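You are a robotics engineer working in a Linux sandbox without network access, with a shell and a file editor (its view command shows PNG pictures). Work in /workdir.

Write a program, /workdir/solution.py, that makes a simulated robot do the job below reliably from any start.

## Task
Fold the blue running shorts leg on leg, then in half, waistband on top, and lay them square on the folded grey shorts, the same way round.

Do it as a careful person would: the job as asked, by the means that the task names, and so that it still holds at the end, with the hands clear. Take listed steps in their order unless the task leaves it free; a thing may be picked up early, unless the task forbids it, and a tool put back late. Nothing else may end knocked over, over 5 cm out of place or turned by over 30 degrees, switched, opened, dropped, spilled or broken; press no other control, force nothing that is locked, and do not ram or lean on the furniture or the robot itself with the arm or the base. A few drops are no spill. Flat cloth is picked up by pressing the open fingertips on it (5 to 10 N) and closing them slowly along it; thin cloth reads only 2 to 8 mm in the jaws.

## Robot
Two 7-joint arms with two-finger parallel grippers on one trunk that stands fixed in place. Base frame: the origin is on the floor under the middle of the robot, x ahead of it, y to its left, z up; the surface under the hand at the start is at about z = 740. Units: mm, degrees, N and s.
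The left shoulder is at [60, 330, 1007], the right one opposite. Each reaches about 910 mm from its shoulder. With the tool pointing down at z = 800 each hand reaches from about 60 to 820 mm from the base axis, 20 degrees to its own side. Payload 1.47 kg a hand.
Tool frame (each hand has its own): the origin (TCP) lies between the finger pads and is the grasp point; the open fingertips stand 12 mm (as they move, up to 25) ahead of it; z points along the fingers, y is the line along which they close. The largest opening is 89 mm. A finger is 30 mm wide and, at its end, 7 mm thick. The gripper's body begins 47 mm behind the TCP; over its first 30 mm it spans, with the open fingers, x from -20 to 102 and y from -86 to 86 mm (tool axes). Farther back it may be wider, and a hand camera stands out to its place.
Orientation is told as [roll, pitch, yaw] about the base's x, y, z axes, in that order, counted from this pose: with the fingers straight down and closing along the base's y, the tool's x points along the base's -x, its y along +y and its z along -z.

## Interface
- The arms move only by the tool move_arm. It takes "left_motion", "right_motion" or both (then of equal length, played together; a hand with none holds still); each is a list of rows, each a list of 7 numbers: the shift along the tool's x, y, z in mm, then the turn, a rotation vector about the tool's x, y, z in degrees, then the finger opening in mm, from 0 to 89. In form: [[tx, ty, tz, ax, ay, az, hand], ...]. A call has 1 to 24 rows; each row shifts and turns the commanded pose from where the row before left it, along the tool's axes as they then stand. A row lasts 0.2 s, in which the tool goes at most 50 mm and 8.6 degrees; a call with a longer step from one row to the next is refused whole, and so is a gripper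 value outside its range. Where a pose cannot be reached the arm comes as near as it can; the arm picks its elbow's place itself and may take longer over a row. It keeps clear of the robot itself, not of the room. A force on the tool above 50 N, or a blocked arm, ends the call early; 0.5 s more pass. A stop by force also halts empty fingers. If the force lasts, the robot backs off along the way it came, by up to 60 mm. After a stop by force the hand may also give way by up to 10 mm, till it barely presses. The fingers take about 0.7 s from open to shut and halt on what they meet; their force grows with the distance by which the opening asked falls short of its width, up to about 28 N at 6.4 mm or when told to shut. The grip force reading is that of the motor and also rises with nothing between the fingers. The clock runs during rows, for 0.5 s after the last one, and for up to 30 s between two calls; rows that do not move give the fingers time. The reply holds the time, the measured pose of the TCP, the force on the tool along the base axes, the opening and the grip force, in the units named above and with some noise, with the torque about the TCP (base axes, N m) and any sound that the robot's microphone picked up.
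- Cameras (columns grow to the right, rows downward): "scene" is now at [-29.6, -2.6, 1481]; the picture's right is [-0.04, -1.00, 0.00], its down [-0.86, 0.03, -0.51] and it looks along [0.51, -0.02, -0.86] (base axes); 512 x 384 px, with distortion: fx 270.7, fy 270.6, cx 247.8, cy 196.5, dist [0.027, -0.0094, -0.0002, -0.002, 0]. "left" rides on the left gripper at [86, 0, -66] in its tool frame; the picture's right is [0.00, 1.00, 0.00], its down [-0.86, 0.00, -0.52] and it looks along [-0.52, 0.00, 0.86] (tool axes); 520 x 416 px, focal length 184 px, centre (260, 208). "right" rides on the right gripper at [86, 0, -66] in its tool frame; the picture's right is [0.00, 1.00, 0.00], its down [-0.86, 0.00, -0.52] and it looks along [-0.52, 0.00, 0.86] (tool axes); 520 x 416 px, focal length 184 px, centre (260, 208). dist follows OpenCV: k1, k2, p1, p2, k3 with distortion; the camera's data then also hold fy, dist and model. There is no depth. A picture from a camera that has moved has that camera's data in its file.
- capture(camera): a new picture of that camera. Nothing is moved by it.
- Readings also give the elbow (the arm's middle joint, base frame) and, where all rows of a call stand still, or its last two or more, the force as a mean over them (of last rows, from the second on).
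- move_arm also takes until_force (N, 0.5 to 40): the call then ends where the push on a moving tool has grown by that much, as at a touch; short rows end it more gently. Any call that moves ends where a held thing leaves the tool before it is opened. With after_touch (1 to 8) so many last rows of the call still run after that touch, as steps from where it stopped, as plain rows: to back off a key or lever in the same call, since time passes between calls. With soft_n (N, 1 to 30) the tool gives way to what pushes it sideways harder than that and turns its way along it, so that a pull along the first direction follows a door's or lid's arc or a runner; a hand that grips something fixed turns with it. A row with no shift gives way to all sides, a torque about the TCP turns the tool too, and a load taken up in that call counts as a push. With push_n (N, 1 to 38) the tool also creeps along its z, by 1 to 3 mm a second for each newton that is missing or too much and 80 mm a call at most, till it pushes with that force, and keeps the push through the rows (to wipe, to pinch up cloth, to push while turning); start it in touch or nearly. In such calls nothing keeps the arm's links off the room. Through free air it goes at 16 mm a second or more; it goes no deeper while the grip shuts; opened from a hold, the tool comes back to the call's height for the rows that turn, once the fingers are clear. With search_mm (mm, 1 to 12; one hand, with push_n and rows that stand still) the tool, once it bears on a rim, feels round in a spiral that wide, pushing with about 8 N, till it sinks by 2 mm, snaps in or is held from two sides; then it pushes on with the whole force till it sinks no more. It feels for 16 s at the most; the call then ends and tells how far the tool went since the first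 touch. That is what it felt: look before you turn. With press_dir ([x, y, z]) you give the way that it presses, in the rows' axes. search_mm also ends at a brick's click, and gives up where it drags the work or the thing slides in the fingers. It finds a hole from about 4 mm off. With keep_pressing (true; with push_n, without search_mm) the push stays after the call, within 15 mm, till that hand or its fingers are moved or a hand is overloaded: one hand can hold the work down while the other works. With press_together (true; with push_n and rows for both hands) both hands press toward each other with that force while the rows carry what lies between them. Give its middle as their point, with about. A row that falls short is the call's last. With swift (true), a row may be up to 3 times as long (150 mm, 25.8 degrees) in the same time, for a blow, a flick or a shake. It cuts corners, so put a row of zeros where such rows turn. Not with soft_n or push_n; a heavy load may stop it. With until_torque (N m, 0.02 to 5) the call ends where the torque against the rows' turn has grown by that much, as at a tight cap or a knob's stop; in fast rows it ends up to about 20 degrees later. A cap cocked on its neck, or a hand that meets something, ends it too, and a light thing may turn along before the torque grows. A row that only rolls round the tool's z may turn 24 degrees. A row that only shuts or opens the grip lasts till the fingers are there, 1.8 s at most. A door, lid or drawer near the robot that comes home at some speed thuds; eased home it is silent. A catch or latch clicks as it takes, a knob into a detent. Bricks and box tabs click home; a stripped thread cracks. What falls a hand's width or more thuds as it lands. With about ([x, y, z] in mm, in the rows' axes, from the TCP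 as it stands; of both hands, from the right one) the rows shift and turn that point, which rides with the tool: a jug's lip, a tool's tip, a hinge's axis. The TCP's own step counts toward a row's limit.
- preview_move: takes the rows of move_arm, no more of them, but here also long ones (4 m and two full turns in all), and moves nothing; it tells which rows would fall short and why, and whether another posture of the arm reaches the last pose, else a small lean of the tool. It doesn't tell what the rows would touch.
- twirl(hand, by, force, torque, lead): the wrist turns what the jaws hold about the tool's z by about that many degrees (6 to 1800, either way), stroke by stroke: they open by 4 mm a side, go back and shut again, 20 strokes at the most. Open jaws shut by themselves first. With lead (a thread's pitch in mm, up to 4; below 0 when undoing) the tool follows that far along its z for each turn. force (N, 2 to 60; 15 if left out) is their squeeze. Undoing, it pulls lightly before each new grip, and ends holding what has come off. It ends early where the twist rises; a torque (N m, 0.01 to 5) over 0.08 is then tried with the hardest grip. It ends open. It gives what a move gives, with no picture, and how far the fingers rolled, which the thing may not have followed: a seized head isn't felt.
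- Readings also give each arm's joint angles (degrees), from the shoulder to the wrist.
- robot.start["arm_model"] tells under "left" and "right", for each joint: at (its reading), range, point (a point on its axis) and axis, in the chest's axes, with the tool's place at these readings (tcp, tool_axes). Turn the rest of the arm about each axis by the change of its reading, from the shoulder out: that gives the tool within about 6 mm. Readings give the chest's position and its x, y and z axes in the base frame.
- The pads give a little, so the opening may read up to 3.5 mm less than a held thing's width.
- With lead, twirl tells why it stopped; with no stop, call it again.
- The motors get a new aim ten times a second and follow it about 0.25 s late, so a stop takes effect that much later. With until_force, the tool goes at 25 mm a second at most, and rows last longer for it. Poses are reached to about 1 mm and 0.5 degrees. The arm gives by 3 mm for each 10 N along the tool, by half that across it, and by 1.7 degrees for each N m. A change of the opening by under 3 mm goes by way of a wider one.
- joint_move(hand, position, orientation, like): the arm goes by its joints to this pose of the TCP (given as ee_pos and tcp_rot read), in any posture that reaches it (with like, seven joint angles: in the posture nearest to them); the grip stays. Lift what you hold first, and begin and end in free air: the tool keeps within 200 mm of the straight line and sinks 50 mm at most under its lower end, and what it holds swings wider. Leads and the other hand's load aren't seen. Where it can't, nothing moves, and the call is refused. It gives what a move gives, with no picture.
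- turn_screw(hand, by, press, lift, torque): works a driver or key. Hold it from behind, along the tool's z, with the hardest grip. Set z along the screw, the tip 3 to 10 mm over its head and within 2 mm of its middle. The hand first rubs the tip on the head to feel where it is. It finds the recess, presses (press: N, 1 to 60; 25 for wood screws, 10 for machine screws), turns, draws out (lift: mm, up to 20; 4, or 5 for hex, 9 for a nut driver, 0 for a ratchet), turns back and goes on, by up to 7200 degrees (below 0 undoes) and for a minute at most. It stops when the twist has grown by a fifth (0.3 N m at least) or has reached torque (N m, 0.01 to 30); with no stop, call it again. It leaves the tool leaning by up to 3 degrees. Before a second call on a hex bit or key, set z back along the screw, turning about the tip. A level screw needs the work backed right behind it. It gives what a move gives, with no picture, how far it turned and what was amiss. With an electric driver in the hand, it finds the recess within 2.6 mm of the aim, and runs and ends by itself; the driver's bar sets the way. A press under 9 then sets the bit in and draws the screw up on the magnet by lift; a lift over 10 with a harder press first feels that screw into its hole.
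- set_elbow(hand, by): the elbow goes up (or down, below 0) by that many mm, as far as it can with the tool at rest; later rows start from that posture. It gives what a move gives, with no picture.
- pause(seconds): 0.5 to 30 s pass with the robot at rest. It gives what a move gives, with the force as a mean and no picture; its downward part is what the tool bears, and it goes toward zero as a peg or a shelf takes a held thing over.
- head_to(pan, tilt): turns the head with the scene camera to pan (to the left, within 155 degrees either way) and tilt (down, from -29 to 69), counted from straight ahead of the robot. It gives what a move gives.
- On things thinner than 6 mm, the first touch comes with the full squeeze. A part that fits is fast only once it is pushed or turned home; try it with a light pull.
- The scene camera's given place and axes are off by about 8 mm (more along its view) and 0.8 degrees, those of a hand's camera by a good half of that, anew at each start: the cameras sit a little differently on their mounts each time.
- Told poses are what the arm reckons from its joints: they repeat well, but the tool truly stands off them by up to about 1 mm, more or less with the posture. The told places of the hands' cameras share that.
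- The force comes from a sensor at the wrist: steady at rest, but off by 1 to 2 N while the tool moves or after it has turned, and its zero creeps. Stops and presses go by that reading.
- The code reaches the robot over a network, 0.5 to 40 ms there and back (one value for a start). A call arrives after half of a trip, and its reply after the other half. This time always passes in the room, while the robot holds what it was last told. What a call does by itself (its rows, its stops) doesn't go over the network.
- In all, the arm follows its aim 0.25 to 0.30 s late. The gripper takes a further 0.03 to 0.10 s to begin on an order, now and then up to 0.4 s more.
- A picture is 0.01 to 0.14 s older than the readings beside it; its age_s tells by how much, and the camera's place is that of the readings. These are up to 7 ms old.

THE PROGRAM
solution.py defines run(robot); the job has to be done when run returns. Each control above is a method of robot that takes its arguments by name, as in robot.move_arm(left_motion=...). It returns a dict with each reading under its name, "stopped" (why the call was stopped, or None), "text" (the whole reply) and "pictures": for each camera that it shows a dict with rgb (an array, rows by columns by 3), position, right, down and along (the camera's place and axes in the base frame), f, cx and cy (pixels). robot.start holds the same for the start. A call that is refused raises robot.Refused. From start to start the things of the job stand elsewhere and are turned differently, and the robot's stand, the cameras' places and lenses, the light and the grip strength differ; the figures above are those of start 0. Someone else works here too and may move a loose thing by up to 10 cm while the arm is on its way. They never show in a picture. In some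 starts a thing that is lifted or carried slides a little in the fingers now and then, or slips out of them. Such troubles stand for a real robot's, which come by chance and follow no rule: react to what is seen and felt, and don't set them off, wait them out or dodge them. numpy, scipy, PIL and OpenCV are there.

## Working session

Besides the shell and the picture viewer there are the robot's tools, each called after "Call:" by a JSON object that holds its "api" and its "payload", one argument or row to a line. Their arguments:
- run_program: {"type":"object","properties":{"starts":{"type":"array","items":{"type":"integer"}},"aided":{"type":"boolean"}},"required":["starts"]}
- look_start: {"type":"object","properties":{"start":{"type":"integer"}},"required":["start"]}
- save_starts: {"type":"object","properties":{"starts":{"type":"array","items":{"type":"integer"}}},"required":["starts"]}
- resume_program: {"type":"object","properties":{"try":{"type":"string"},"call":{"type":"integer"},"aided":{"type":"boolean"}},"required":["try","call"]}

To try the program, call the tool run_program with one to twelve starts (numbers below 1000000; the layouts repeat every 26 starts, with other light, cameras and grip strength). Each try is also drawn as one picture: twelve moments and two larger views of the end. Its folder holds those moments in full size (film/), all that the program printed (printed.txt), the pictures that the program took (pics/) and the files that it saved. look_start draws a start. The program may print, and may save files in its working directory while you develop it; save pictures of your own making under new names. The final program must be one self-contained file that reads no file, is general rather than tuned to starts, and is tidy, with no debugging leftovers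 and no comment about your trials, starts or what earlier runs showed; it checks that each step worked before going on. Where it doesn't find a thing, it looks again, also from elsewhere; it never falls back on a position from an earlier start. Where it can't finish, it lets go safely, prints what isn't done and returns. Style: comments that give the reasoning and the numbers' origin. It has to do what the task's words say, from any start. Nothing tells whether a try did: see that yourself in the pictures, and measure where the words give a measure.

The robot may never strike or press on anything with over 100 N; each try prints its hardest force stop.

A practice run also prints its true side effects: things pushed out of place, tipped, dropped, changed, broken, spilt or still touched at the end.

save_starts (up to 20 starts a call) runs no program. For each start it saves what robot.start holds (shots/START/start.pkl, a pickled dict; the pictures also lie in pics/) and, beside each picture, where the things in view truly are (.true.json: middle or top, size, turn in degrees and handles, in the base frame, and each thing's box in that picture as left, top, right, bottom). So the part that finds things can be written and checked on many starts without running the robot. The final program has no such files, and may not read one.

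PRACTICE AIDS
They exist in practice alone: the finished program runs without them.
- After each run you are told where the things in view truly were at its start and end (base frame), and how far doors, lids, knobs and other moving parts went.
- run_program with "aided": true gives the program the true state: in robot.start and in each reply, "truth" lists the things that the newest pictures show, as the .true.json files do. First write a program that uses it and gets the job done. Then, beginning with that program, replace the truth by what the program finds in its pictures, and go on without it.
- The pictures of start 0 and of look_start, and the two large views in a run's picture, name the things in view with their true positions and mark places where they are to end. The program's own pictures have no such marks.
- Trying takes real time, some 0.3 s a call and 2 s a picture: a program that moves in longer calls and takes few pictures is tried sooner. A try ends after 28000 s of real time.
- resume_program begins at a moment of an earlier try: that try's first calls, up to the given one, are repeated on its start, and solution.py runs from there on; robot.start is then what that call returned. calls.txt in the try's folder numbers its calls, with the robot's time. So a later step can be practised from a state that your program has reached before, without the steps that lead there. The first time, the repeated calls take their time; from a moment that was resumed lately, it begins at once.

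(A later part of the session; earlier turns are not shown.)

Call:
{"api": "run_program", "payload": {
  "starts": [0,2,5,7,8,12,14,16,19,21,24,3],
  "aided": true
}}

```text
start 0: the program crashed; ended at 10 s after 9 calls; force stops 0; side effects: none; picture: runs/010_start0/film.png
truly, at the start (base frame, mm): blue running shorts middle [503.0, 10.0, 743.0], its own corners (two of the hem, then the upper outer ends) [[254.0, 319.0, 746.0], [276.0, -315.0, 746.0], [751.0, -180.0, 747.0], [737.0, 212.0, 751.0]], the middle of its top edge [745.0, 18.0, 742.0], 100% lying open; folded grey shorts middle [441.0, -531.0, 764.0], turned -106.0 degrees; folded black shorts middle [437.0, -524.0, 748.0], turned -108.0 degrees
truly, at the end (base frame, mm): blue running shorts middle [503.0, 10.0, 743.0], its own corners (two of the hem, then the upper outer ends) [[254.0, 319.0, 746.0], [276.0, -315.0, 746.0], [751.0, -180.0, 747.0], [737.0, 212.0, 751.0]], the middle of its top edge [745.0, 18.0, 742.0], 100% lying open; folded grey shorts middle [441.0, -531.0, 764.0], turned -106.0 degrees; folded black shorts middle [437.0, -524.0, 748.0], turned -108.0 degrees
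jm 2s t 3.3 l [479.9, 480.6, 999.6] [-0.1, -0.2, -179.8] F[0.7, 0.2, -0.5] o88.9 g0.1 q[-15, -5, -5, 118, -1, 68, -19] 
   like [-20.  -6.  -0. 118.  -0.  68. -20.]
jm 2s t 8.1 r [450.6, -499.9, 1070.3] [0.1, 0.0, 89.7] F[0.1, 0.3, 0.4] o88.9 g0.0 q[-21, -10, -3, 111, -1, 79, 67] 
   like [-24. -10.  -0. 111.   0.  79.  66.]
  truth {'centre': [503.0, 10.0, 743.0], 'top_z': 758.0, 'own_corners': [[254.0, 319.0, 746.0], [276.0, -315.0, 746.0], [751.0, -180.0, 747.0], [737.0, 212.0, 751.0]], 'lies_open': 1.0, 'neck': [745.0, 18.0, 742.0]}
jm 0s t 9.0 r [440.5, -520.7, 1070.5] [0.0, 0.0, 89.9] F[0.1, 0.2, 0.1] o88.9 g0.2 q[-22, -10, -4, 111, -1, 79, 64] 
   like [-27. -10.   0. 111.   0.  79.  63.]
  truth {'centre': [503.0, 10.0, 743.0], 'top_z': 758.0, 'own_corners': [[254.0, 319.0, 746.0], [276.0, -315.0, 746.0], [751.0, -180.0, 747.0], [737.0, 212.0, 751.0]], 'lies_open': 1.0, 'neck': [745.0, 18.0, 742.0]}
1s t 10.2 r [440.4, -520.7, 1070.4] [0.1, 0.0, 89.9] F[0.2, 0.1, 0.2] o46.3 g0.2 q[-22, -10, -4, 111, -1, 79, 64] l [480.0, 480.3, 999.9] [-0.1, -0.2, -180.0] F[0.7, 0.0, -0.5] o45.5 g0.0 q[-15, -6, -5, 118, -1, 68, -19] 
Traceback (most recent call last):
  File "solution.py", line 130, in run
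    b.jm('right',*G([c[0,0]+33,c[0,1]-18,830],R))
    ~~~~^^^^^^^^^^^^^^^^^^^^^^^^^^^^^^^^^^^^^^^^^
  File "solution.py", line 72, in jm
    s.last=s.r.joint_move(hand=h,position=[float(v) for v in p],orientation=[float(v) for v in rpy(R)],like=[float(v) for v in q])
           ~~~~~~~~~~~~~~^^^^^^^^^^^^^^^^^^^^^^^^^^^^^^^^^^^^^^^^^^^^^^^^^^^^^^^^^^^^^^^^^^^^^^^^^^^^^^^^^^^^^^^^^^^^^^^^^^^^^^^^^
Refused: it found no way there; nothing moved

start 2: the program crashed; ended at 0 s after 0 calls; force stops 0; side effects: none; picture: runs/010_start2/film.png
truly, at the start (base frame, mm): blue running shorts middle [503.0, 10.0, 743.0], its own corners (two of the hem, then the upper outer ends) [[254.0, 319.0, 746.0], [276.0, -315.0, 746.0], [751.0, -180.0, 747.0], [737.0, 212.0, 751.0]], the middle of its top edge [745.0, 18.0, 742.0], 100% lying open
truly, at the end (base frame, mm): blue running shorts middle [503.0, 10.0, 743.0], its own corners (two of the hem, then the upper outer ends) [[254.0, 319.0, 746.0], [276.0, -315.0, 746.0], [751.0, -180.0, 747.0], [737.0, 212.0, 751.0]], the middle of its top edge [745.0, 18.0, 742.0], 100% lying open
Traceback (most recent call last):
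  File "solution.py", line 122, in run
    c=np.array(T['blue']['own_corners']); g=np.array(T['grey']['centre'])
                                                     ~^^^^^^^^
KeyError: 'grey'

start 5: the program ran to its end; ended at 20 s after 14 calls; force stops 0; side effects: none; picture: runs/010_start5/film.png
truly, at the start (base frame, mm): blue running shorts middle [503.0, -40.0, 743.0], its own corners (two of the hem, then the upper outer ends) [[254.0, 269.0, 746.0], [276.0, -365.0, 746.0], [751.0, -230.0, 747.0], [737.0, 162.0, 751.0]], the middle of its top edge [745.0, -32.0, 742.0], 100% lying open; folded grey shorts middle [425.0, -569.0, 764.0], turned -75.0 degrees; folded black shorts middle [418.0, -565.0, 748.0], turned -77.0 degrees
truly, at the end (base frame, mm): blue running shorts middle [503.0, -40.0, 743.0], its own corners (two of the hem, then the upper outer ends) [[254.0, 269.0, 746.0], [276.0, -365.0, 746.0], [751.0, -230.0, 747.0], [737.0, 162.0, 751.0]], the middle of its top edge [745.0, -32.0, 742.0], 100% lying open
jm 2s t 3.4 l [479.8, 480.6, 1000.2] [0.2, 0.1, -179.9] F[-1.8, 1.3, 1.4] o88.8 g0.1 q[-14, -6, -5, 118, 0, 68, -19] 
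   like [-20.  -6.  -0. 118.  -0.  68. -20.]
jm 2s t 8.4 r [449.8, -500.1, 1069.9] [0.1, -0.2, 89.9] F[-0.3, -1.5, -0.2] o88.8 g0.0 q[-26, -10, 2, 111, 1, 79, 66] 
   like [-24. -10.  -0. 111.   0.  79.  66.]
  truth {'centre': [503.0, -40.0, 743.0], 'top_z': 758.0, 'own_corners': [[254.0, 269.0, 746.0], [276.0, -365.0, 746.0], [751.0, -230.0, 747.0], [737.0, 162.0, 751.0]], 'lies_open': 1.0, 'neck': [745.0, -32.0, 742.0]}
jm 1s t 10.2 r [425.1, -558.0, 1069.9] [0.1, -0.2, 90.0] F[-0.2, -1.3, -0.1] o88.8 g0.0 q[-29, -9, -3, 110, 0, 79, 58] 
   like [-32.  -9.  -0. 110.   0.  79.  58.]
  truth {'centre': [503.0, -40.0, 743.0], 'top_z': 758.0, 'own_corners': [[254.0, 269.0, 746.0], [276.0, -365.0, 746.0], [751.0, -230.0, 747.0], [737.0, 162.0, 751.0]], 'lies_open': 1.0, 'neck': [745.0, -32.0, 742.0]}
1s t 12.1 r [425.0, -558.9, 1069.9] [0.1, -0.2, 89.9] F[-0.1, -1.4, 0.0] o45.6 g0.0 q[-29, -9, -3, 110, 0, 79, 58] l [479.9, 480.3, 1000.2] [0.2, 0.1, 180.0] F[-1.7, 1.2, 1.2] o45.9 g0.1 q[-14, -6, -5, 118, 0, 68, -19] 
jm 2s t 16.4 r [279.7, 246.8, 853.9] [-0.2, -20.2, 32.0] F[0.1, 0.5, 0.1] o45.6 g0.1 q[70, 26, 2, 106, -25, 34, -121] 
   like [  72.   26.    0.  106.  -23.   34. -122.]
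  truth {'centre': [503.0, -40.0, 743.0], 'top_z': 758.0, 'own_corners': [[254.0, 269.0, 746.0], [276.0, -365.0, 746.0], [751.0, -230.0, 747.0], [737.0, 162.0, 751.0]], 'lies_open': 1.0, 'neck': [745.0, -32.0, 742.0]}
1s t 18.0 r [286.2, 246.5, 799.7] [34.9, -15.9, 11.9] F[-0.4, 0.9, 0.4] o45.6 g0.0 q[46, 34, 19, 124, -14, -12, -123] 
jm 1s t 19.8 l [713.6, 149.8, 850.1] [-0.3, -0.1, -177.8] F[-1.9, 1.2, 1.0] o45.9 g0.1 q[15, 49, 0, 63, 0, 68, 18] 
   like [15. 49.  0. 64. -0. 67. 17.]
  truth {'centre': [503.0, -40.0, 743.0], 'top_z': 758.0, 'own_corners': [[254.0, 269.0, 746.0], [276.0, -365.0, 746.0], [751.0, -230.0, 747.0], [737.0, 162.0, 751.0]], 'lies_open': 1.0, 'neck': [745.0, -32.0, 742.0]}

start 7: the program ran to its end; ended at 18 s after 14 calls; force stops 0; side effects: none; picture: runs/010_start7/film.png
truly, at the start (base frame, mm): blue running shorts middle [503.0, 10.0, 743.0], its own corners (two of the hem, then the upper outer ends) [[254.0, 319.0, 746.0], [276.0, -315.0, 746.0], [751.0, -180.0, 747.0], [737.0, 212.0, 751.0]], the middle of its top edge [745.0, 18.0, 742.0], 100% lying open; folded grey shorts middle [459.0, -537.0, 764.0], turned -106.0 degrees; folded black shorts middle [455.0, -530.0, 748.0], turned -109.0 degrees
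truly, at the end (base frame, mm): blue running shorts middle [503.0, 10.0, 743.0], its own corners (two of the hem, then the upper outer ends) [[254.0, 319.0, 746.0], [276.0, -315.0, 746.0], [751.0, -180.0, 747.0], [737.0, 212.0, 751.0]], the middle of its top edge [745.0, 18.0, 742.0], 100% lying open
jm 2s t 3.4 l [479.4, 480.2, 1000.0] [0.0, -0.1, -179.8] F[0.5, -0.7, 0.5] o88.9 g0.1 q[-14, -6, -5, 118, -1, 68, -19] 
   like [-20.  -6.  -0. 118.  -0.  68. -20.]
jm 2s t 8.2 r [449.9, -500.2, 1069.5] [0.1, 0.0, 89.9] F[-0.8, -0.1, 0.7] o88.9 g0.0 q[-20, -10, -3, 111, 0, 79, 67] 
   like [-24. -10.  -0. 111.   0.  79.  66.]
  truth {'centre': [503.0, 10.0, 743.0], 'top_z': 758.0, 'own_corners': [[254.0, 319.0, 746.0], [276.0, -315.0, 746.0], [751.0, -180.0, 747.0], [737.0, 212.0, 751.0]], 'lies_open': 1.0, 'neck': [745.0, 18.0, 742.0]}
jm 0s t 9.1 r [459.3, -527.5, 1070.7] [0.0, 0.0, 90.1] F[-0.6, 0.2, 0.8] o88.9 g0.1 q[-22, -7, -4, 107, 0, 80, 64] 
   like [-26.  -7.   0. 107.   0.  79.  64.]
  truth {'centre': [503.0, 10.0, 743.0], 'top_z': 758.0, 'own_corners': [[254.0, 319.0, 746.0], [276.0, -315.0, 746.0], [751.0, -180.0, 747.0], [737.0, 212.0, 751.0]], 'lies_open': 1.0, 'neck': [745.0, 18.0, 742.0]}
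1s t 10.3 r [459.1, -527.6, 1070.3] [0.1, 0.0, 90.1] F[-0.8, 0.2, 0.9] o45.6 g0.1 q[-22, -7, -4, 107, 0, 80, 64] l [479.7, 479.9, 1000.2] [0.0, -0.1, -179.9] F[0.3, -0.8, 0.8] o46.4 g0.0 q[-14, -6, -5, 118, -1, 68, -19] 
jm 2s t 14.7 r [279.1, 296.7, 853.5] [-0.2, -19.9, 32.2] F[0.0, 0.0, -0.2] o45.6 g0.0 q[74, 35, 0, 93, -21, 39, -124] 
   like [  74.   35.    0.   93.  -21.   39. -123.]
  truth {'centre': [503.0, 10.0, 743.0], 'top_z': 758.0, 'own_corners': [[254.0, 319.0, 746.0], [276.0, -315.0, 746.0], [751.0, -180.0, 747.0], [737.0, 212.0, 751.0]], 'lies_open': 1.0, 'neck': [745.0, 18.0, 742.0]}
1s t 16.4 r [288.1, 296.1, 799.8] [35.2, -16.3, 11.5] F[0.2, 0.0, -0.2] o45.6 g0.1 q[53, 39, 15, 113, -10, -8, -124] 
jm 1s t 18.2 l [713.3, 198.9, 849.7] [0.1, 0.0, -178.1] F[0.7, -1.1, 0.5] o46.4 g0.2 q[11, 46, 0, 69, 0, 65, 13] 
   like [11. 46. -0. 69.  0. 65. 13.]
  truth {'centre': [503.0, 10.0, 743.0], 'top_z': 758.0, 'own_corners': [[254.0, 319.0, 746.0], [276.0, -315.0, 746.0], [751.0, -180.0, 747.0], [737.0, 212.0, 751.0]], 'lies_open': 1.0, 'neck': [745.0, 18.0, 742.0]}

start 8: the program ran to its end; ended at 19 s after 14 calls; force stops 0; side effects: none; picture: runs/010_start8/film.png
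truly, at the start (base frame, mm): blue running shorts middle [503.0, 110.0, 743.0], its own corners (two of the hem, then the upper outer ends) [[254.0, 419.0, 746.0], [276.0, -215.0, 746.0], [751.0, -80.0, 747.0], [737.0, 312.0, 751.0]], the middle of its top edge [745.0, 118.0, 742.0], 100% lying open; folded grey shorts middle [408.0, -393.0, 764.0], turned -90.0 degrees; folded black shorts middle [402.0, -387.0, 748.0], turned -93.0 degrees
truly, at the end (base frame, mm): blue running shorts middle [503.0, 110.0, 743.0], its own corners (two of the hem, then the upper outer ends) [[254.0, 419.0, 746.0], [276.0, -215.0, 746.0], [751.0, -80.0, 747.0], [737.0, 312.0, 751.0]], the middle of its top edge [745.0, 118.0, 742.0], 100% lying open
jm 2s t 3.2 l [479.7, 480.5, 1000.0] [0.1, 0.0, -179.9] F[-0.1, 1.0, -0.8] o89.0 g0.1 q[-18, -6, -1, 118, 0, 68, -20] 
   like [-20.  -6.  -0. 118.  -0.  68. -20.]
jm 2s t 8.2 r [450.2, -500.2, 1069.9] [0.0, -0.2, 89.8] F[0.3, 0.1, 0.0] o89.0 g0.1 q[-21, -10, -2, 111, 0, 79, 67] 
   like [-24. -10.  -0. 111.   0.  79.  66.]
  truth {'centre': [503.0, 110.0, 743.0], 'top_z': 758.0, 'own_corners': [[254.0, 419.0, 746.0], [276.0, -215.0, 746.0], [751.0, -80.0, 747.0], [737.0, 312.0, 751.0]], 'lies_open': 1.0, 'neck': [745.0, 118.0, 742.0]}
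jm 1s t 9.3 r [408.3, -382.4, 1070.5] [-0.2, 0.0, 89.9] F[0.7, 0.4, -0.1] o89.0 g0.0 q[-9, -25, 0, 124, 0, 81, 81] 
   like [ -9. -25.   0. 124.   0.  81.  81.]
  truth {'centre': [503.0, 110.0, 743.0], 'top_z': 758.0, 'own_corners': [[254.0, 419.0, 746.0], [276.0, -215.0, 746.0], [751.0, -80.0, 747.0], [737.0, 312.0, 751.0]], 'lies_open': 1.0, 'neck': [745.0, 118.0, 742.0]}
1s t 10.5 r [407.3, -383.1, 1070.0] [-0.1, -0.1, 89.9] F[0.7, 0.3, -0.2] o45.4 g0.0 q[-9, -25, 0, 124, 0, 81, 81] l [479.8, 480.1, 1000.1] [0.1, 0.0, 179.9] F[-0.4, 1.1, -0.5] o46.1 g0.2 q[-18, -6, -1, 118, 0, 68, -20] 
jm 2s t 15.3 r [279.9, 397.1, 853.2] [0.0, -19.9, 31.9] F[-0.1, -0.5, -0.1] o45.4 g0.1 q[76, 58, 2, 52, -19, 57, -127] 
   like [  77.   58.    0.   53.  -17.   56. -127.]
  truth {'centre': [503.0, 110.0, 743.0], 'top_z': 758.0, 'own_corners': [[254.0, 419.0, 746.0], [276.0, -215.0, 746.0], [751.0, -80.0, 747.0], [737.0, 312.0, 751.0]], 'lies_open': 1.0, 'neck': [745.0, 118.0, 742.0]}
1s t 17.0 r [286.9, 395.8, 800.9] [34.9, -16.4, 11.7] F[-0.3, -0.9, -0.5] o45.4 g0.0 q[62, 52, 12, 86, -12, 5, -120] 
jm 1s t 18.7 l [713.4, 299.6, 849.8] [0.0, -0.3, -178.1] F[0.4, 1.2, -0.8] o46.1 g0.1 q[2, 43, 2, 74, -1, 63, 5] 
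   like [ 3. 43.  0. 75. -0. 63.  5.]
  truth {'centre': [503.0, 110.0, 743.0], 'top_z': 758.0, 'own_corners': [[254.0, 419.0, 746.0], [276.0, -215.0, 746.0], [751.0, -80.0, 747.0], [737.0, 312.0, 751.0]], 'lies_open': 1.0, 'neck': [745.0, 118.0, 742.0]}

start 12: the program ran to its end; ended at 19 s after 14 calls; force stops 0; side effects: none; picture: runs/010_start12/film.png
truly, at the start (base frame, mm): blue running shorts middle [503.0, 10.0, 743.0], its own corners (two of the hem, then the upper outer ends) [[254.0, 319.0, 746.0], [276.0, -315.0, 746.0], [751.0, -180.0, 747.0], [737.0, 212.0, 751.0]], the middle of its top edge [745.0, 18.0, 742.0], 100% lying open; folded grey shorts middle [554.0, -519.0, 764.0], turned -93.0 degrees; folded black shorts middle [548.0, -513.0, 748.0], turned -95.0 degrees
truly, at the end (base frame, mm): blue running shorts middle [503.0, 10.0, 743.0], its own corners (two of the hem, then the upper outer ends) [[254.0, 319.0, 746.0], [276.0, -315.0, 746.0], [751.0, -180.0, 747.0], [737.0, 212.0, 751.0]], the middle of its top edge [745.0, 18.0, 742.0], 100% lying open
jm 2s t 3.4 l [479.8, 480.1, 999.9] [0.0, -0.2, -179.8] F[0.4, 0.2, 0.2] o88.7 g0.1 q[-14, -6, -5, 118, -1, 68, -19] 
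   like [-20.  -6.  -0. 118.  -0.  68. -20.]
jm 2s t 8.1 r [449.9, -500.3, 1070.1] [0.0, -0.1, 89.8] F[-0.1, -0.1, -0.2] o88.7 g0.0 q[-21, -10, -2, 111, 0, 79, 67] 
   like [-24. -10.  -0. 111.   0.  79.  66.]
  truth {'centre': [503.0, 10.0, 743.0], 'top_z': 758.0, 'own_corners': [[254.0, 319.0, 746.0], [276.0, -315.0, 746.0], [751.0, -180.0, 747.0], [737.0, 212.0, 751.0]], 'lies_open': 1.0, 'neck': [745.0, 18.0, 742.0]}
jm 1s t 9.5 r [554.2, -509.0, 1070.5] [0.0, -0.1, 90.0] F[0.1, -0.1, -0.3] o88.7 g0.1 q[-19, 10, -1, 88, 0, 82, 70] 
   like [-20.   9.   0.  89.   0.  82.  70.]
  truth {'centre': [503.0, 10.0, 743.0], 'top_z': 758.0, 'own_corners': [[254.0, 319.0, 746.0], [276.0, -315.0, 746.0], [751.0, -180.0, 747.0], [737.0, 212.0, 751.0]], 'lies_open': 1.0, 'neck': [745.0, 18.0, 742.0]}
1s t 10.7 r [554.0, -508.9, 1070.2] [0.0, -0.1, 90.0] F[0.4, -0.2, -0.3] o46.1 g0.1 q[-19, 10, -1, 88, 0, 82, 70] l [480.3, 480.0, 999.9] [0.0, -0.2, -180.0] F[0.5, 0.4, 0.2] o45.5 g0.0 q[-14, -6, -5, 118, -1, 68, -19] 
jm 2s t 15.2 r [279.4, 296.3, 853.3] [-0.1, -20.0, 31.9] F[0.1, 0.0, 0.0] o46.1 g0.1 q[74, 35, 0, 93, -21, 39, -123] 
   like [  74.   35.    0.   93.  -21.   39. -123.]
  truth {'centre': [503.0, 10.0, 743.0], 'top_z': 758.0, 'own_corners': [[254.0, 319.0, 746.0], [276.0, -315.0, 746.0], [751.0, -180.0, 747.0], [737.0, 212.0, 751.0]], 'lies_open': 1.0, 'neck': [745.0, 18.0, 742.0]}
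1s t 16.9 r [287.2, 296.7, 800.8] [34.9, -16.4, 12.2] F[0.4, 0.0, 0.0] o46.1 g0.0 q[53, 39, 16, 113, -11, -7, -124] 
jm 1s t 18.7 l [712.9, 199.7, 849.8] [-0.1, -0.2, -178.1] F[0.5, -0.2, 0.4] o45.5 g0.1 q[11, 46, 1, 69, -1, 65, 14] 
   like [11. 46. -0. 69.  0. 65. 13.]
  truth {'centre': [503.0, 10.0, 743.0], 'top_z': 758.0, 'own_corners': [[254.0, 319.0, 746.0], [276.0, -315.0, 746.0], [751.0, -180.0, 747.0], [737.0, 212.0, 751.0]], 'lies_open': 1.0, 'neck': [745.0, 18.0, 742.0]}

start 14: the program ran to its end; ended at 19 s after 14 calls; force stops 0; side effects: none; picture: runs/010_start14/film.png
truly, at the start (base frame, mm): blue running shorts middle [503.0, 60.0, 743.0], its own corners (two of the hem, then the upper outer ends) [[254.0, 369.0, 746.0], [276.0, -265.0, 746.0], [751.0, -130.0, 747.0], [737.0, 262.0, 751.0]], the middle of its top edge [745.0, 68.0, 742.0], 100% lying open; folded grey shorts middle [495.0, -484.0, 764.0], turned -85.0 degrees; folded black shorts middle [488.0, -479.0, 748.0], turned -87.0 degrees
truly, at the end (base frame, mm): blue running shorts middle [503.0, 60.0, 743.0], its own corners (two of the hem, then the upper outer ends) [[254.0, 369.0, 746.0], [276.0, -265.0, 746.0], [751.0, -130.0, 747.0], [737.0, 262.0, 751.0]], the middle of its top edge [745.0, 68.0, 742.0], 100% lying open
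jm 2s t 3.4 l [479.6, 480.3, 1000.4] [-0.2, 0.1, -179.9] F[-2.8, 2.9, 1.3] o88.8 g0.1 q[-17, -6, -3, 118, 0, 68, -19] 
   like [-20.  -6.  -0. 118.  -0.  68. -20.]
jm 2s t 8.5 r [449.8, -500.3, 1069.9] [0.0, 0.0, 89.9] F[0.1, -0.8, 0.2] o88.8 g0.0 q[-27, -10, 3, 111, 1, 79, 66] 
   like [-24. -10.  -0. 111.   0.  79.  66.]
  truth {'centre': [503.0, 60.0, 743.0], 'top_z': 758.0, 'own_corners': [[254.0, 369.0, 746.0], [276.0, -265.0, 746.0], [751.0, -130.0, 747.0], [737.0, 262.0, 751.0]], 'lies_open': 1.0, 'neck': [745.0, 68.0, 742.0]}
jm 1s t 9.6 r [495.1, -473.8, 1070.2] [0.0, 0.0, 90.1] F[-0.4, -0.7, 0.4] o88.8 g0.1 q[-24, -4, 6, 104, 0, 80, 71] 
   like [-18.  -4.   0. 105.   0.  79.  72.]
  truth {'centre': [503.0, 60.0, 743.0], 'top_z': 758.0, 'own_corners': [[254.0, 369.0, 746.0], [276.0, -265.0, 746.0], [751.0, -130.0, 747.0], [737.0, 262.0, 751.0]], 'lies_open': 1.0, 'neck': [745.0, 68.0, 742.0]}
1s t 11.2 r [495.2, -473.7, 1070.1] [0.0, 0.0, 90.0] F[-0.2, -1.1, 0.1] o46.0 g0.1 q[-24, -4, 6, 105, 0, 80, 71] l [479.7, 480.1, 1000.6] [-0.2, 0.1, 180.0] F[-2.8, 2.8, 0.9] o45.6 g0.1 q[-16, -6, -3, 118, 0, 68, -19] 
jm 2s t 15.8 r [278.8, 347.2, 853.0] [0.0, -19.9, 32.2] F[-0.3, 1.0, -0.2] o46.0 g0.1 q[76, 44, -1, 76, -18, 46, -126] 
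   like [  75.   44.    0.   76.  -19.   46. -125.]
  truth {'centre': [503.0, 60.0, 743.0], 'top_z': 758.0, 'own_corners': [[254.0, 369.0, 746.0], [276.0, -265.0, 746.0], [751.0, -130.0, 747.0], [737.0, 262.0, 751.0]], 'lies_open': 1.0, 'neck': [745.0, 68.0, 742.0]}
1s t 17.5 r [288.3, 345.3, 800.3] [35.0, -16.2, 11.5] F[-0.1, 0.0, -0.3] o46.0 g0.1 q[59, 45, 13, 101, -8, -2, -124] 
jm 1s t 19.2 l [713.2, 249.9, 849.3] [0.1, -0.1, -177.8] F[-2.8, 3.1, 1.1] o45.6 g0.0 q[7, 44, 1, 73, 0, 63, 9] 
   like [ 7. 44. -0. 73.  0. 63.  9.]
  truth {'centre': [503.0, 60.0, 743.0], 'top_z': 758.0, 'own_corners': [[254.0, 369.0, 746.0], [276.0, -265.0, 746.0], [751.0, -130.0, 747.0], [737.0, 262.0, 751.0]], 'lies_open': 1.0, 'neck': [745.0, 68.0, 742.0]}

start 16: the program crashed; ended at 0 s after 0 calls; force stops 0; side effects: none; picture: runs/010_start16/film.png
truly, at the start (base frame, mm): blue running shorts middle [503.0, 10.0, 743.0], its own corners (two of the hem, then the upper outer ends) [[254.0, 319.0, 746.0], [276.0, -315.0, 746.0], [751.0, -180.0, 747.0], [737.0, 212.0, 751.0]], the middle of its top edge [745.0, 18.0, 742.0], 100% lying open
truly, at the end (base frame, mm): blue running shorts middle [503.0, 10.0, 743.0], its own corners (two of the hem, then the upper outer ends) [[254.0, 319.0, 746.0], [276.0, -315.0, 746.0], [751.0, -180.0, 747.0], [737.0, 212.0, 751.0]], the middle of its top edge [745.0, 18.0, 742.0], 100% lying open
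Traceback (most recent call last):
  File "solution.py", line 122, in run
    c=np.array(T['blue']['own_corners']); g=np.array(T['grey']['centre'])
                                                     ~^^^^^^^^
KeyError: 'grey'

start 19: the program ran to its end; ended at 19 s after 14 calls; force stops 0; side effects: none; picture: runs/010_start19/film.png
truly, at the start (base frame, mm): blue running shorts middle [503.0, -90.0, 743.0], its own corners (two of the hem, then the upper outer ends) [[254.0, 219.0, 746.0], [276.0, -415.0, 746.0], [751.0, -280.0, 747.0], [737.0, 112.0, 751.0]], the middle of its top edge [745.0, -82.0, 742.0], 100% lying open; folded grey shorts middle [518.0, -612.0, 764.0], turned -84.0 degrees; folded black shorts middle [511.0, -607.0, 748.0], turned -86.0 degrees
truly, at the end (base frame, mm): blue running shorts middle [503.0, -90.0, 743.0], its own corners (two of the hem, then the upper outer ends) [[254.0, 219.0, 746.0], [276.0, -415.0, 746.0], [751.0, -280.0, 747.0], [737.0, 112.0, 751.0]], the middle of its top edge [745.0, -82.0, 742.0], 100% lying open
jm 2s t 3.1 l [479.8, 480.1, 999.4] [0.1, -0.2, 179.8] F[0.1, 0.8, -0.8] o88.8 g0.1 q[-17, -6, -2, 118, 0, 68, -20] 
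   like [-20.  -6.  -0. 118.  -0.  68. -20.]
jm 2s t 7.9 r [450.0, -500.2, 1069.6] [0.0, 0.0, 90.1] F[0.0, 0.1, -0.1] o88.8 g0.0 q[-22, -10, -2, 111, 0, 79, 67] 
   like [-24. -10.  -0. 111.   0.  79.  66.]
  truth {'centre': [503.0, -90.0, 743.0], 'top_z': 758.0, 'own_corners': [[254.0, 219.0, 746.0], [276.0, -415.0, 746.0], [751.0, -280.0, 747.0], [737.0, 112.0, 751.0]], 'lies_open': 1.0, 'neck': [745.0, -82.0, 742.0]}
jm 1s t 9.3 r [517.8, -602.3, 1070.1] [0.0, -0.1, 90.0] F[-0.1, 0.1, -0.3] o88.8 g0.0 q[-26, 11, -6, 86, 1, 83, 58] 
   like [-31.  11.  -0.  87.   0.  82.  59.]
  truth {'centre': [503.0, -90.0, 743.0], 'top_z': 758.0, 'own_corners': [[254.0, 219.0, 746.0], [276.0, -415.0, 746.0], [751.0, -280.0, 747.0], [737.0, 112.0, 751.0]], 'lies_open': 1.0, 'neck': [745.0, -82.0, 742.0]}
1s t 10.5 r [518.3, -601.9, 1070.3] [0.0, -0.1, 90.1] F[0.0, 0.0, 0.0] o46.4 g0.0 q[-26, 11, -6, 86, 1, 83, 58] l [480.2, 479.8, 999.7] [0.1, -0.1, 179.8] F[0.1, 0.9, -0.6] o45.6 g0.1 q[-17, -6, -2, 118, 0, 68, -20] 
jm 2s t 14.8 r [279.2, 197.3, 853.2] [-0.2, -20.0, 32.1] F[0.0, 0.1, 0.2] o46.4 g0.1 q[71, 19, -1, 118, -25, 30, -122] 
   like [  70.   19.    0.  118.  -25.   30. -122.]
  truth {'centre': [503.0, -90.0, 743.0], 'top_z': 758.0, 'own_corners': [[254.0, 219.0, 746.0], [276.0, -415.0, 746.0], [751.0, -280.0, 747.0], [737.0, 112.0, 751.0]], 'lies_open': 1.0, 'neck': [745.0, -82.0, 742.0]}
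1s t 16.5 r [287.1, 195.5, 801.0] [35.1, -16.4, 11.7] F[-0.5, 0.1, 0.2] o46.4 g0.1 q[38, 29, 24, 134, -11, -17, -130] 
jm 2s t 19.2 l [713.4, 100.0, 849.8] [0.2, -0.1, -178.1] F[0.0, 0.8, -0.6] o45.6 g0.0 q[19, 54, 0, 55, 0, 71, 21] 
   like [19. 54.  0. 56.  0. 71. 21.]
  truth {'centre': [503.0, -90.0, 743.0], 'top_z': 758.0, 'own_corners': [[254.0, 219.0, 746.0], [276.0, -415.0, 746.0], [751.0, -280.0, 747.0], [737.0, 112.0, 751.0]], 'lies_open': 1.0, 'neck': [745.0, -82.0, 742.0]}

start 21: the program ran to its end; ended at 19 s after 14 calls; force stops 0; side effects: none; picture: runs/010_start21/film.png
truly, at the start (base frame, mm): blue running shorts middle [503.0, 110.0, 743.0], its own corners (two of the hem, then the upper outer ends) [[254.0, 419.0, 746.0], [276.0, -215.0, 746.0], [751.0, -80.0, 747.0], [737.0, 312.0, 751.0]], the middle of its top edge [745.0, 118.0, 742.0], 100% lying open; folded grey shorts middle [409.0, -404.0, 764.0], turned -90.0 degrees; folded black shorts middle [403.0, -398.0, 748.0], turned -93.0 degrees
truly, at the end (base frame, mm): blue running shorts middle [503.0, 110.0, 743.0], its own corners (two of the hem, then the upper outer ends) [[254.0, 419.0, 746.0], [276.0, -215.0, 746.0], [751.0, -80.0, 747.0], [737.0, 312.0, 751.0]], the middle of its top edge [745.0, 118.0, 742.0], 100% lying open
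jm 2s t 3.4 l [480.5, 480.4, 999.4] [0.2, -0.1, -179.8] F[-1.8, 4.7, -5.0] o88.7 g0.1 q[-18, -5, -1, 118, 0, 68, -20] 
   like [-20.  -6.  -0. 118.  -0.  68. -20.]
jm 2s t 8.4 r [449.5, -500.2, 1069.9] [0.2, -0.2, 90.0] F[-0.2, 0.1, 0.4] o88.7 g0.1 q[-23, -10, -1, 111, 0, 80, 66] 
   like [-24. -10.  -0. 111.   0.  79.  66.]
  truth {'centre': [503.0, 110.0, 743.0], 'top_z': 758.0, 'own_corners': [[254.0, 419.0, 746.0], [276.0, -215.0, 746.0], [751.0, -80.0, 747.0], [737.0, 312.0, 751.0]], 'lies_open': 1.0, 'neck': [745.0, 118.0, 742.0]}
jm 1s t 9.5 r [408.7, -393.7, 1069.8] [0.0, 0.0, 90.1] F[-0.2, 0.2, 0.4] o88.7 g0.0 q[-11, -24, 1, 124, 0, 81, 79] 
   like [-10. -24.  -0. 123.   0.  81.  80.]
  truth {'centre': [503.0, 110.0, 743.0], 'top_z': 758.0, 'own_corners': [[254.0, 419.0, 746.0], [276.0, -215.0, 746.0], [751.0, -80.0, 747.0], [737.0, 312.0, 751.0]], 'lies_open': 1.0, 'neck': [745.0, 118.0, 742.0]}
1s t 10.7 r [408.8, -393.9, 1070.0] [0.1, -0.1, 90.1] F[-0.4, 0.1, 0.5] o46.5 g0.2 q[-11, -24, 1, 123, 0, 81, 79] l [480.1, 480.4, 999.9] [0.1, -0.1, -179.9] F[-1.7, 4.6, -4.9] o45.9 g0.0 q[-18, -6, -1, 118, 0, 68, -20] 
jm 2s t 15.4 r [279.3, 396.0, 852.9] [0.0, -19.8, 31.9] F[0.4, -0.3, 0.0] o46.5 g0.0 q[76, 58, 2, 52, -18, 56, -127] 
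   like [  77.   58.    0.   53.  -17.   56. -127.]
  truth {'centre': [503.0, 110.0, 743.0], 'top_z': 758.0, 'own_corners': [[254.0, 419.0, 746.0], [276.0, -215.0, 746.0], [751.0, -80.0, 747.0], [737.0, 312.0, 751.0]], 'lies_open': 1.0, 'neck': [745.0, 118.0, 742.0]}
1s t 17.2 r [287.2, 397.0, 800.7] [34.8, -16.3, 11.9] F[0.6, -0.1, -0.1] o46.5 g0.1 q[62, 52, 12, 86, -11, 6, -120] 
jm 1s t 18.9 l [713.1, 299.6, 849.7] [-0.2, -0.2, -178.2] F[-1.6, 4.6, -4.7] o45.9 g0.1 q[2, 43, 1, 74, -1, 63, 5] 
   like [ 3. 43.  0. 75. -0. 63.  5.]
  truth {'centre': [503.0, 110.0, 743.0], 'top_z': 758.0, 'own_corners': [[254.0, 419.0, 746.0], [276.0, -215.0, 746.0], [751.0, -80.0, 747.0], [737.0, 312.0, 751.0]], 'lies_open': 1.0, 'neck': [745.0, 118.0, 742.0]}

start 24: the program ran to its end; ended at 19 s after 14 calls; force stops 0; side effects: none; picture: runs/010_start24/film.png
truly, at the start (base frame, mm): blue running shorts middle [503.0, -40.0, 743.0], its own corners (two of the hem, then the upper outer ends) [[254.0, 269.0, 746.0], [276.0, -365.0, 746.0], [751.0, -230.0, 747.0], [737.0, 162.0, 751.0]], the middle of its top edge [745.0, -32.0, 742.0], 100% lying open; folded grey shorts middle [483.0, -581.0, 764.0], turned -94.0 degrees; folded black shorts middle [478.0, -575.0, 748.0], turned -96.0 degrees
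truly, at the end (base frame, mm): blue running shorts middle [503.0, -40.0, 743.0], its own corners (two of the hem, then the upper outer ends) [[254.0, 269.0, 746.0], [276.0, -365.0, 746.0], [751.0, -230.0, 747.0], [737.0, 162.0, 751.0]], the middle of its top edge [745.0, -32.0, 742.0], 100% lying open
jm 2s t 3.3 l [479.4, 480.0, 1000.1] [0.0, 0.1, -179.9] F[-0.4, 0.2, 0.8] o88.8 g0.0 q[-16, -6, -3, 118, 0, 68, -19] 
   like [-20.  -6.  -0. 118.  -0.  68. -20.]
jm 2s t 8.2 r [450.1, -499.6, 1070.0] [0.0, 0.0, 90.1] F[0.3, 0.1, 0.3] o88.8 g0.0 q[-22, -10, -2, 111, 0, 79, 67] 
   like [-24. -10.  -0. 111.   0.  79.  66.]
  truth {'centre': [503.0, -40.0, 743.0], 'top_z': 758.0, 'own_corners': [[254.0, 269.0, 746.0], [276.0, -365.0, 746.0], [751.0, -230.0, 747.0], [737.0, 162.0, 751.0]], 'lies_open': 1.0, 'neck': [745.0, -32.0, 742.0]}
jm 1s t 9.3 r [483.3, -571.5, 1069.5] [0.1, -0.1, 90.1] F[0.4, 0.0, 0.4] o88.8 g0.0 q[-24, 2, -6, 98, 0, 80, 60] 
   like [-30.   1.   0.  98.   0.  80.  60.]
  truth {'centre': [503.0, -40.0, 743.0], 'top_z': 758.0, 'own_corners': [[254.0, 269.0, 746.0], [276.0, -365.0, 746.0], [751.0, -230.0, 747.0], [737.0, 162.0, 751.0]], 'lies_open': 1.0, 'neck': [745.0, -32.0, 742.0]}
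1s t 10.5 r [483.1, -571.2, 1069.8] [0.0, -0.1, 90.1] F[0.3, 0.1, 1.0] o46.1 g0.1 q[-24, 2, -6, 98, 0, 80, 60] l [480.3, 479.9, 1000.2] [0.0, 0.1, 179.9] F[-0.3, 0.0, 0.8] o45.6 g0.0 q[-16, -6, -3, 118, 0, 68, -19] 
jm 2s t 14.8 r [279.5, 246.5, 853.9] [0.0, -20.2, 32.1] F[-0.1, 0.4, 0.1] o46.1 g0.0 q[71, 26, 1, 106, -24, 34, -122] 
   like [  72.   26.    0.  106.  -23.   34. -122.]
  truth {'centre': [503.0, -40.0, 743.0], 'top_z': 758.0, 'own_corners': [[254.0, 269.0, 746.0], [276.0, -365.0, 746.0], [751.0, -230.0, 747.0], [737.0, 162.0, 751.0]], 'lies_open': 1.0, 'neck': [745.0, -32.0, 742.0]}
1s t 17.3 r [286.7, 246.5, 799.4] [34.7, -15.9, 11.6] F[-0.4, 0.1, -0.2] o46.1 g0.1 q[47, 33, 18, 124, -12, -12, -124] 
jm 1s t 19.2 l [712.7, 148.9, 849.1] [0.0, 0.2, -178.0] F[0.0, 0.5, 0.5] o45.6 g0.0 q[15, 49, 0, 64, 0, 67, 18] 
   like [15. 49.  0. 64. -0. 67. 17.]
  truth {'centre': [503.0, -40.0, 743.0], 'top_z': 758.0, 'own_corners': [[254.0, 269.0, 746.0], [276.0, -365.0, 746.0], [751.0, -230.0, 747.0], [737.0, 162.0, 751.0]], 'lies_open': 1.0, 'neck': [745.0, -32.0, 742.0]}

start 3: the program ran to its end; ended at 20 s after 14 calls; force stops 0; side effects: none; picture: runs/010_start3/film.png
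truly, at the start (base frame, mm): blue running shorts middle [503.0, 10.0, 743.0], its own corners (two of the hem, then the upper outer ends) [[254.0, 319.0, 746.0], [276.0, -315.0, 746.0], [751.0, -180.0, 747.0], [737.0, 212.0, 751.0]], the middle of its top edge [745.0, 18.0, 742.0], 100% lying open; folded grey shorts middle [484.0, -513.0, 764.0], turned -77.0 degrees; folded black shorts middle [477.0, -509.0, 748.0], turned -80.0 degrees
truly, at the end (base frame, mm): blue running shorts middle [503.0, 10.0, 743.0], its own corners (two of the hem, then the upper outer ends) [[254.0, 319.0, 746.0], [276.0, -315.0, 746.0], [751.0, -180.0, 747.0], [737.0, 212.0, 751.0]], the middle of its top edge [745.0, 18.0, 742.0], 100% lying open
jm 2s t 3.4 l [479.8, 480.1, 1000.0] [0.1, -0.1, 180.0] F[-0.2, -6.4, -7.4] o88.7 g0.0 q[-16, -6, -4, 118, 0, 68, -20] 
   like [-20.  -6.  -0. 118.  -0.  68. -20.]
jm 2s t 8.4 r [450.4, -499.9, 1069.7] [-0.2, 0.0, 90.1] F[0.1, -0.1, -0.3] o88.7 g0.1 q[-24, -10, 0, 111, 0, 79, 66] 
   like [-24. -10.  -0. 111.   0.  79.  66.]
  truth {'centre': [503.0, 10.0, 743.0], 'top_z': 758.0, 'own_corners': [[254.0, 319.0, 746.0], [276.0, -315.0, 746.0], [751.0, -180.0, 747.0], [737.0, 212.0, 751.0]], 'lies_open': 1.0, 'neck': [745.0, 18.0, 742.0]}
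jm 1s t 9.6 r [484.7, -503.2, 1070.3] [-0.1, 0.0, 90.2] F[0.0, 0.2, -0.3] o88.7 g0.1 q[-23, -4, 1, 105, 0, 79, 68] 
   like [-22.  -4.  -0. 105.   0.  79.  68.]
  truth {'centre': [503.0, 10.0, 743.0], 'top_z': 758.0, 'own_corners': [[254.0, 319.0, 746.0], [276.0, -315.0, 746.0], [751.0, -180.0, 747.0], [737.0, 212.0, 751.0]], 'lies_open': 1.0, 'neck': [745.0, 18.0, 742.0]}
1s t 10.8 r [484.3, -502.9, 1070.2] [-0.2, 0.0, 90.2] F[-0.1, 0.1, -0.5] o46.4 g0.2 q[-23, -4, 1, 105, 0, 79, 68] l [479.9, 479.9, 1000.1] [0.1, -0.1, 179.8] F[-0.2, -6.1, -7.4] o46.1 g0.1 q[-16, -6, -4, 118, 0, 68, -20] 
jm 2s t 15.4 r [279.7, 296.6, 853.2] [0.1, -19.9, 31.9] F[0.2, -0.3, -0.2] o46.1 g0.1 q[74, 35, 0, 93, -21, 39, -124] 
   like [  74.   35.    0.   93.  -21.   39. -123.]
  truth {'centre': [503.0, 10.0, 743.0], 'top_z': 758.0, 'own_corners': [[254.0, 319.0, 746.0], [276.0, -315.0, 746.0], [751.0, -180.0, 747.0], [737.0, 212.0, 751.0]], 'lies_open': 1.0, 'neck': [745.0, 18.0, 742.0]}
1s t 17.2 r [287.4, 295.8, 800.1] [34.7, -16.3, 11.9] F[-0.1, -0.2, 0.1] o46.1 g0.1 q[53, 39, 15, 113, -10, -7, -124] 
jm 1s t 19.8 l [712.9, 200.8, 850.1] [0.1, 0.1, -177.8] F[0.0, -6.0, -7.6] o46.1 g0.2 q[11, 46, 0, 70, 0, 64, 14] 
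   like [11. 46. -0. 69.  0. 65. 13.]
  truth {'centre': [503.0, 10.0, 743.0], 'top_z': 758.0, 'own_corners': [[254.0, 319.0, 746.0], [276.0, -315.0, 746.0], [751.0, -180.0, 747.0], [737.0, 212.0, 751.0]], 'lies_open': 1.0, 'neck': [745.0, 18.0, 742.0]}
```

```bash
cd /workdir && ls runs/010_start8/pics | grep png; python3 - <<'E'
import cv2,glob,numpy as np
rows=[]
for s in (8,19,5,3):
    fs=[f for f in sorted(glob.glob(f'runs/010_start{s}/pics/*.png')) if '000_' not in f]
    fs=[fs[i] for i in (0,1,3,4,6)]
    rows.append(np.hstack([cv2.resize(cv2.imread(f),(390,312),interpolation=cv2.INTER_AREA) for f in fs]))
cv2.imwrite('pics/m.png',np.vstack(rows))
E
```

```text
000_left.png
000_right.png
000_scene.png
004_scene.png
005_right.png
006_left.png
008_right.png
012_right.png
013_scene.png
016_left.png
```

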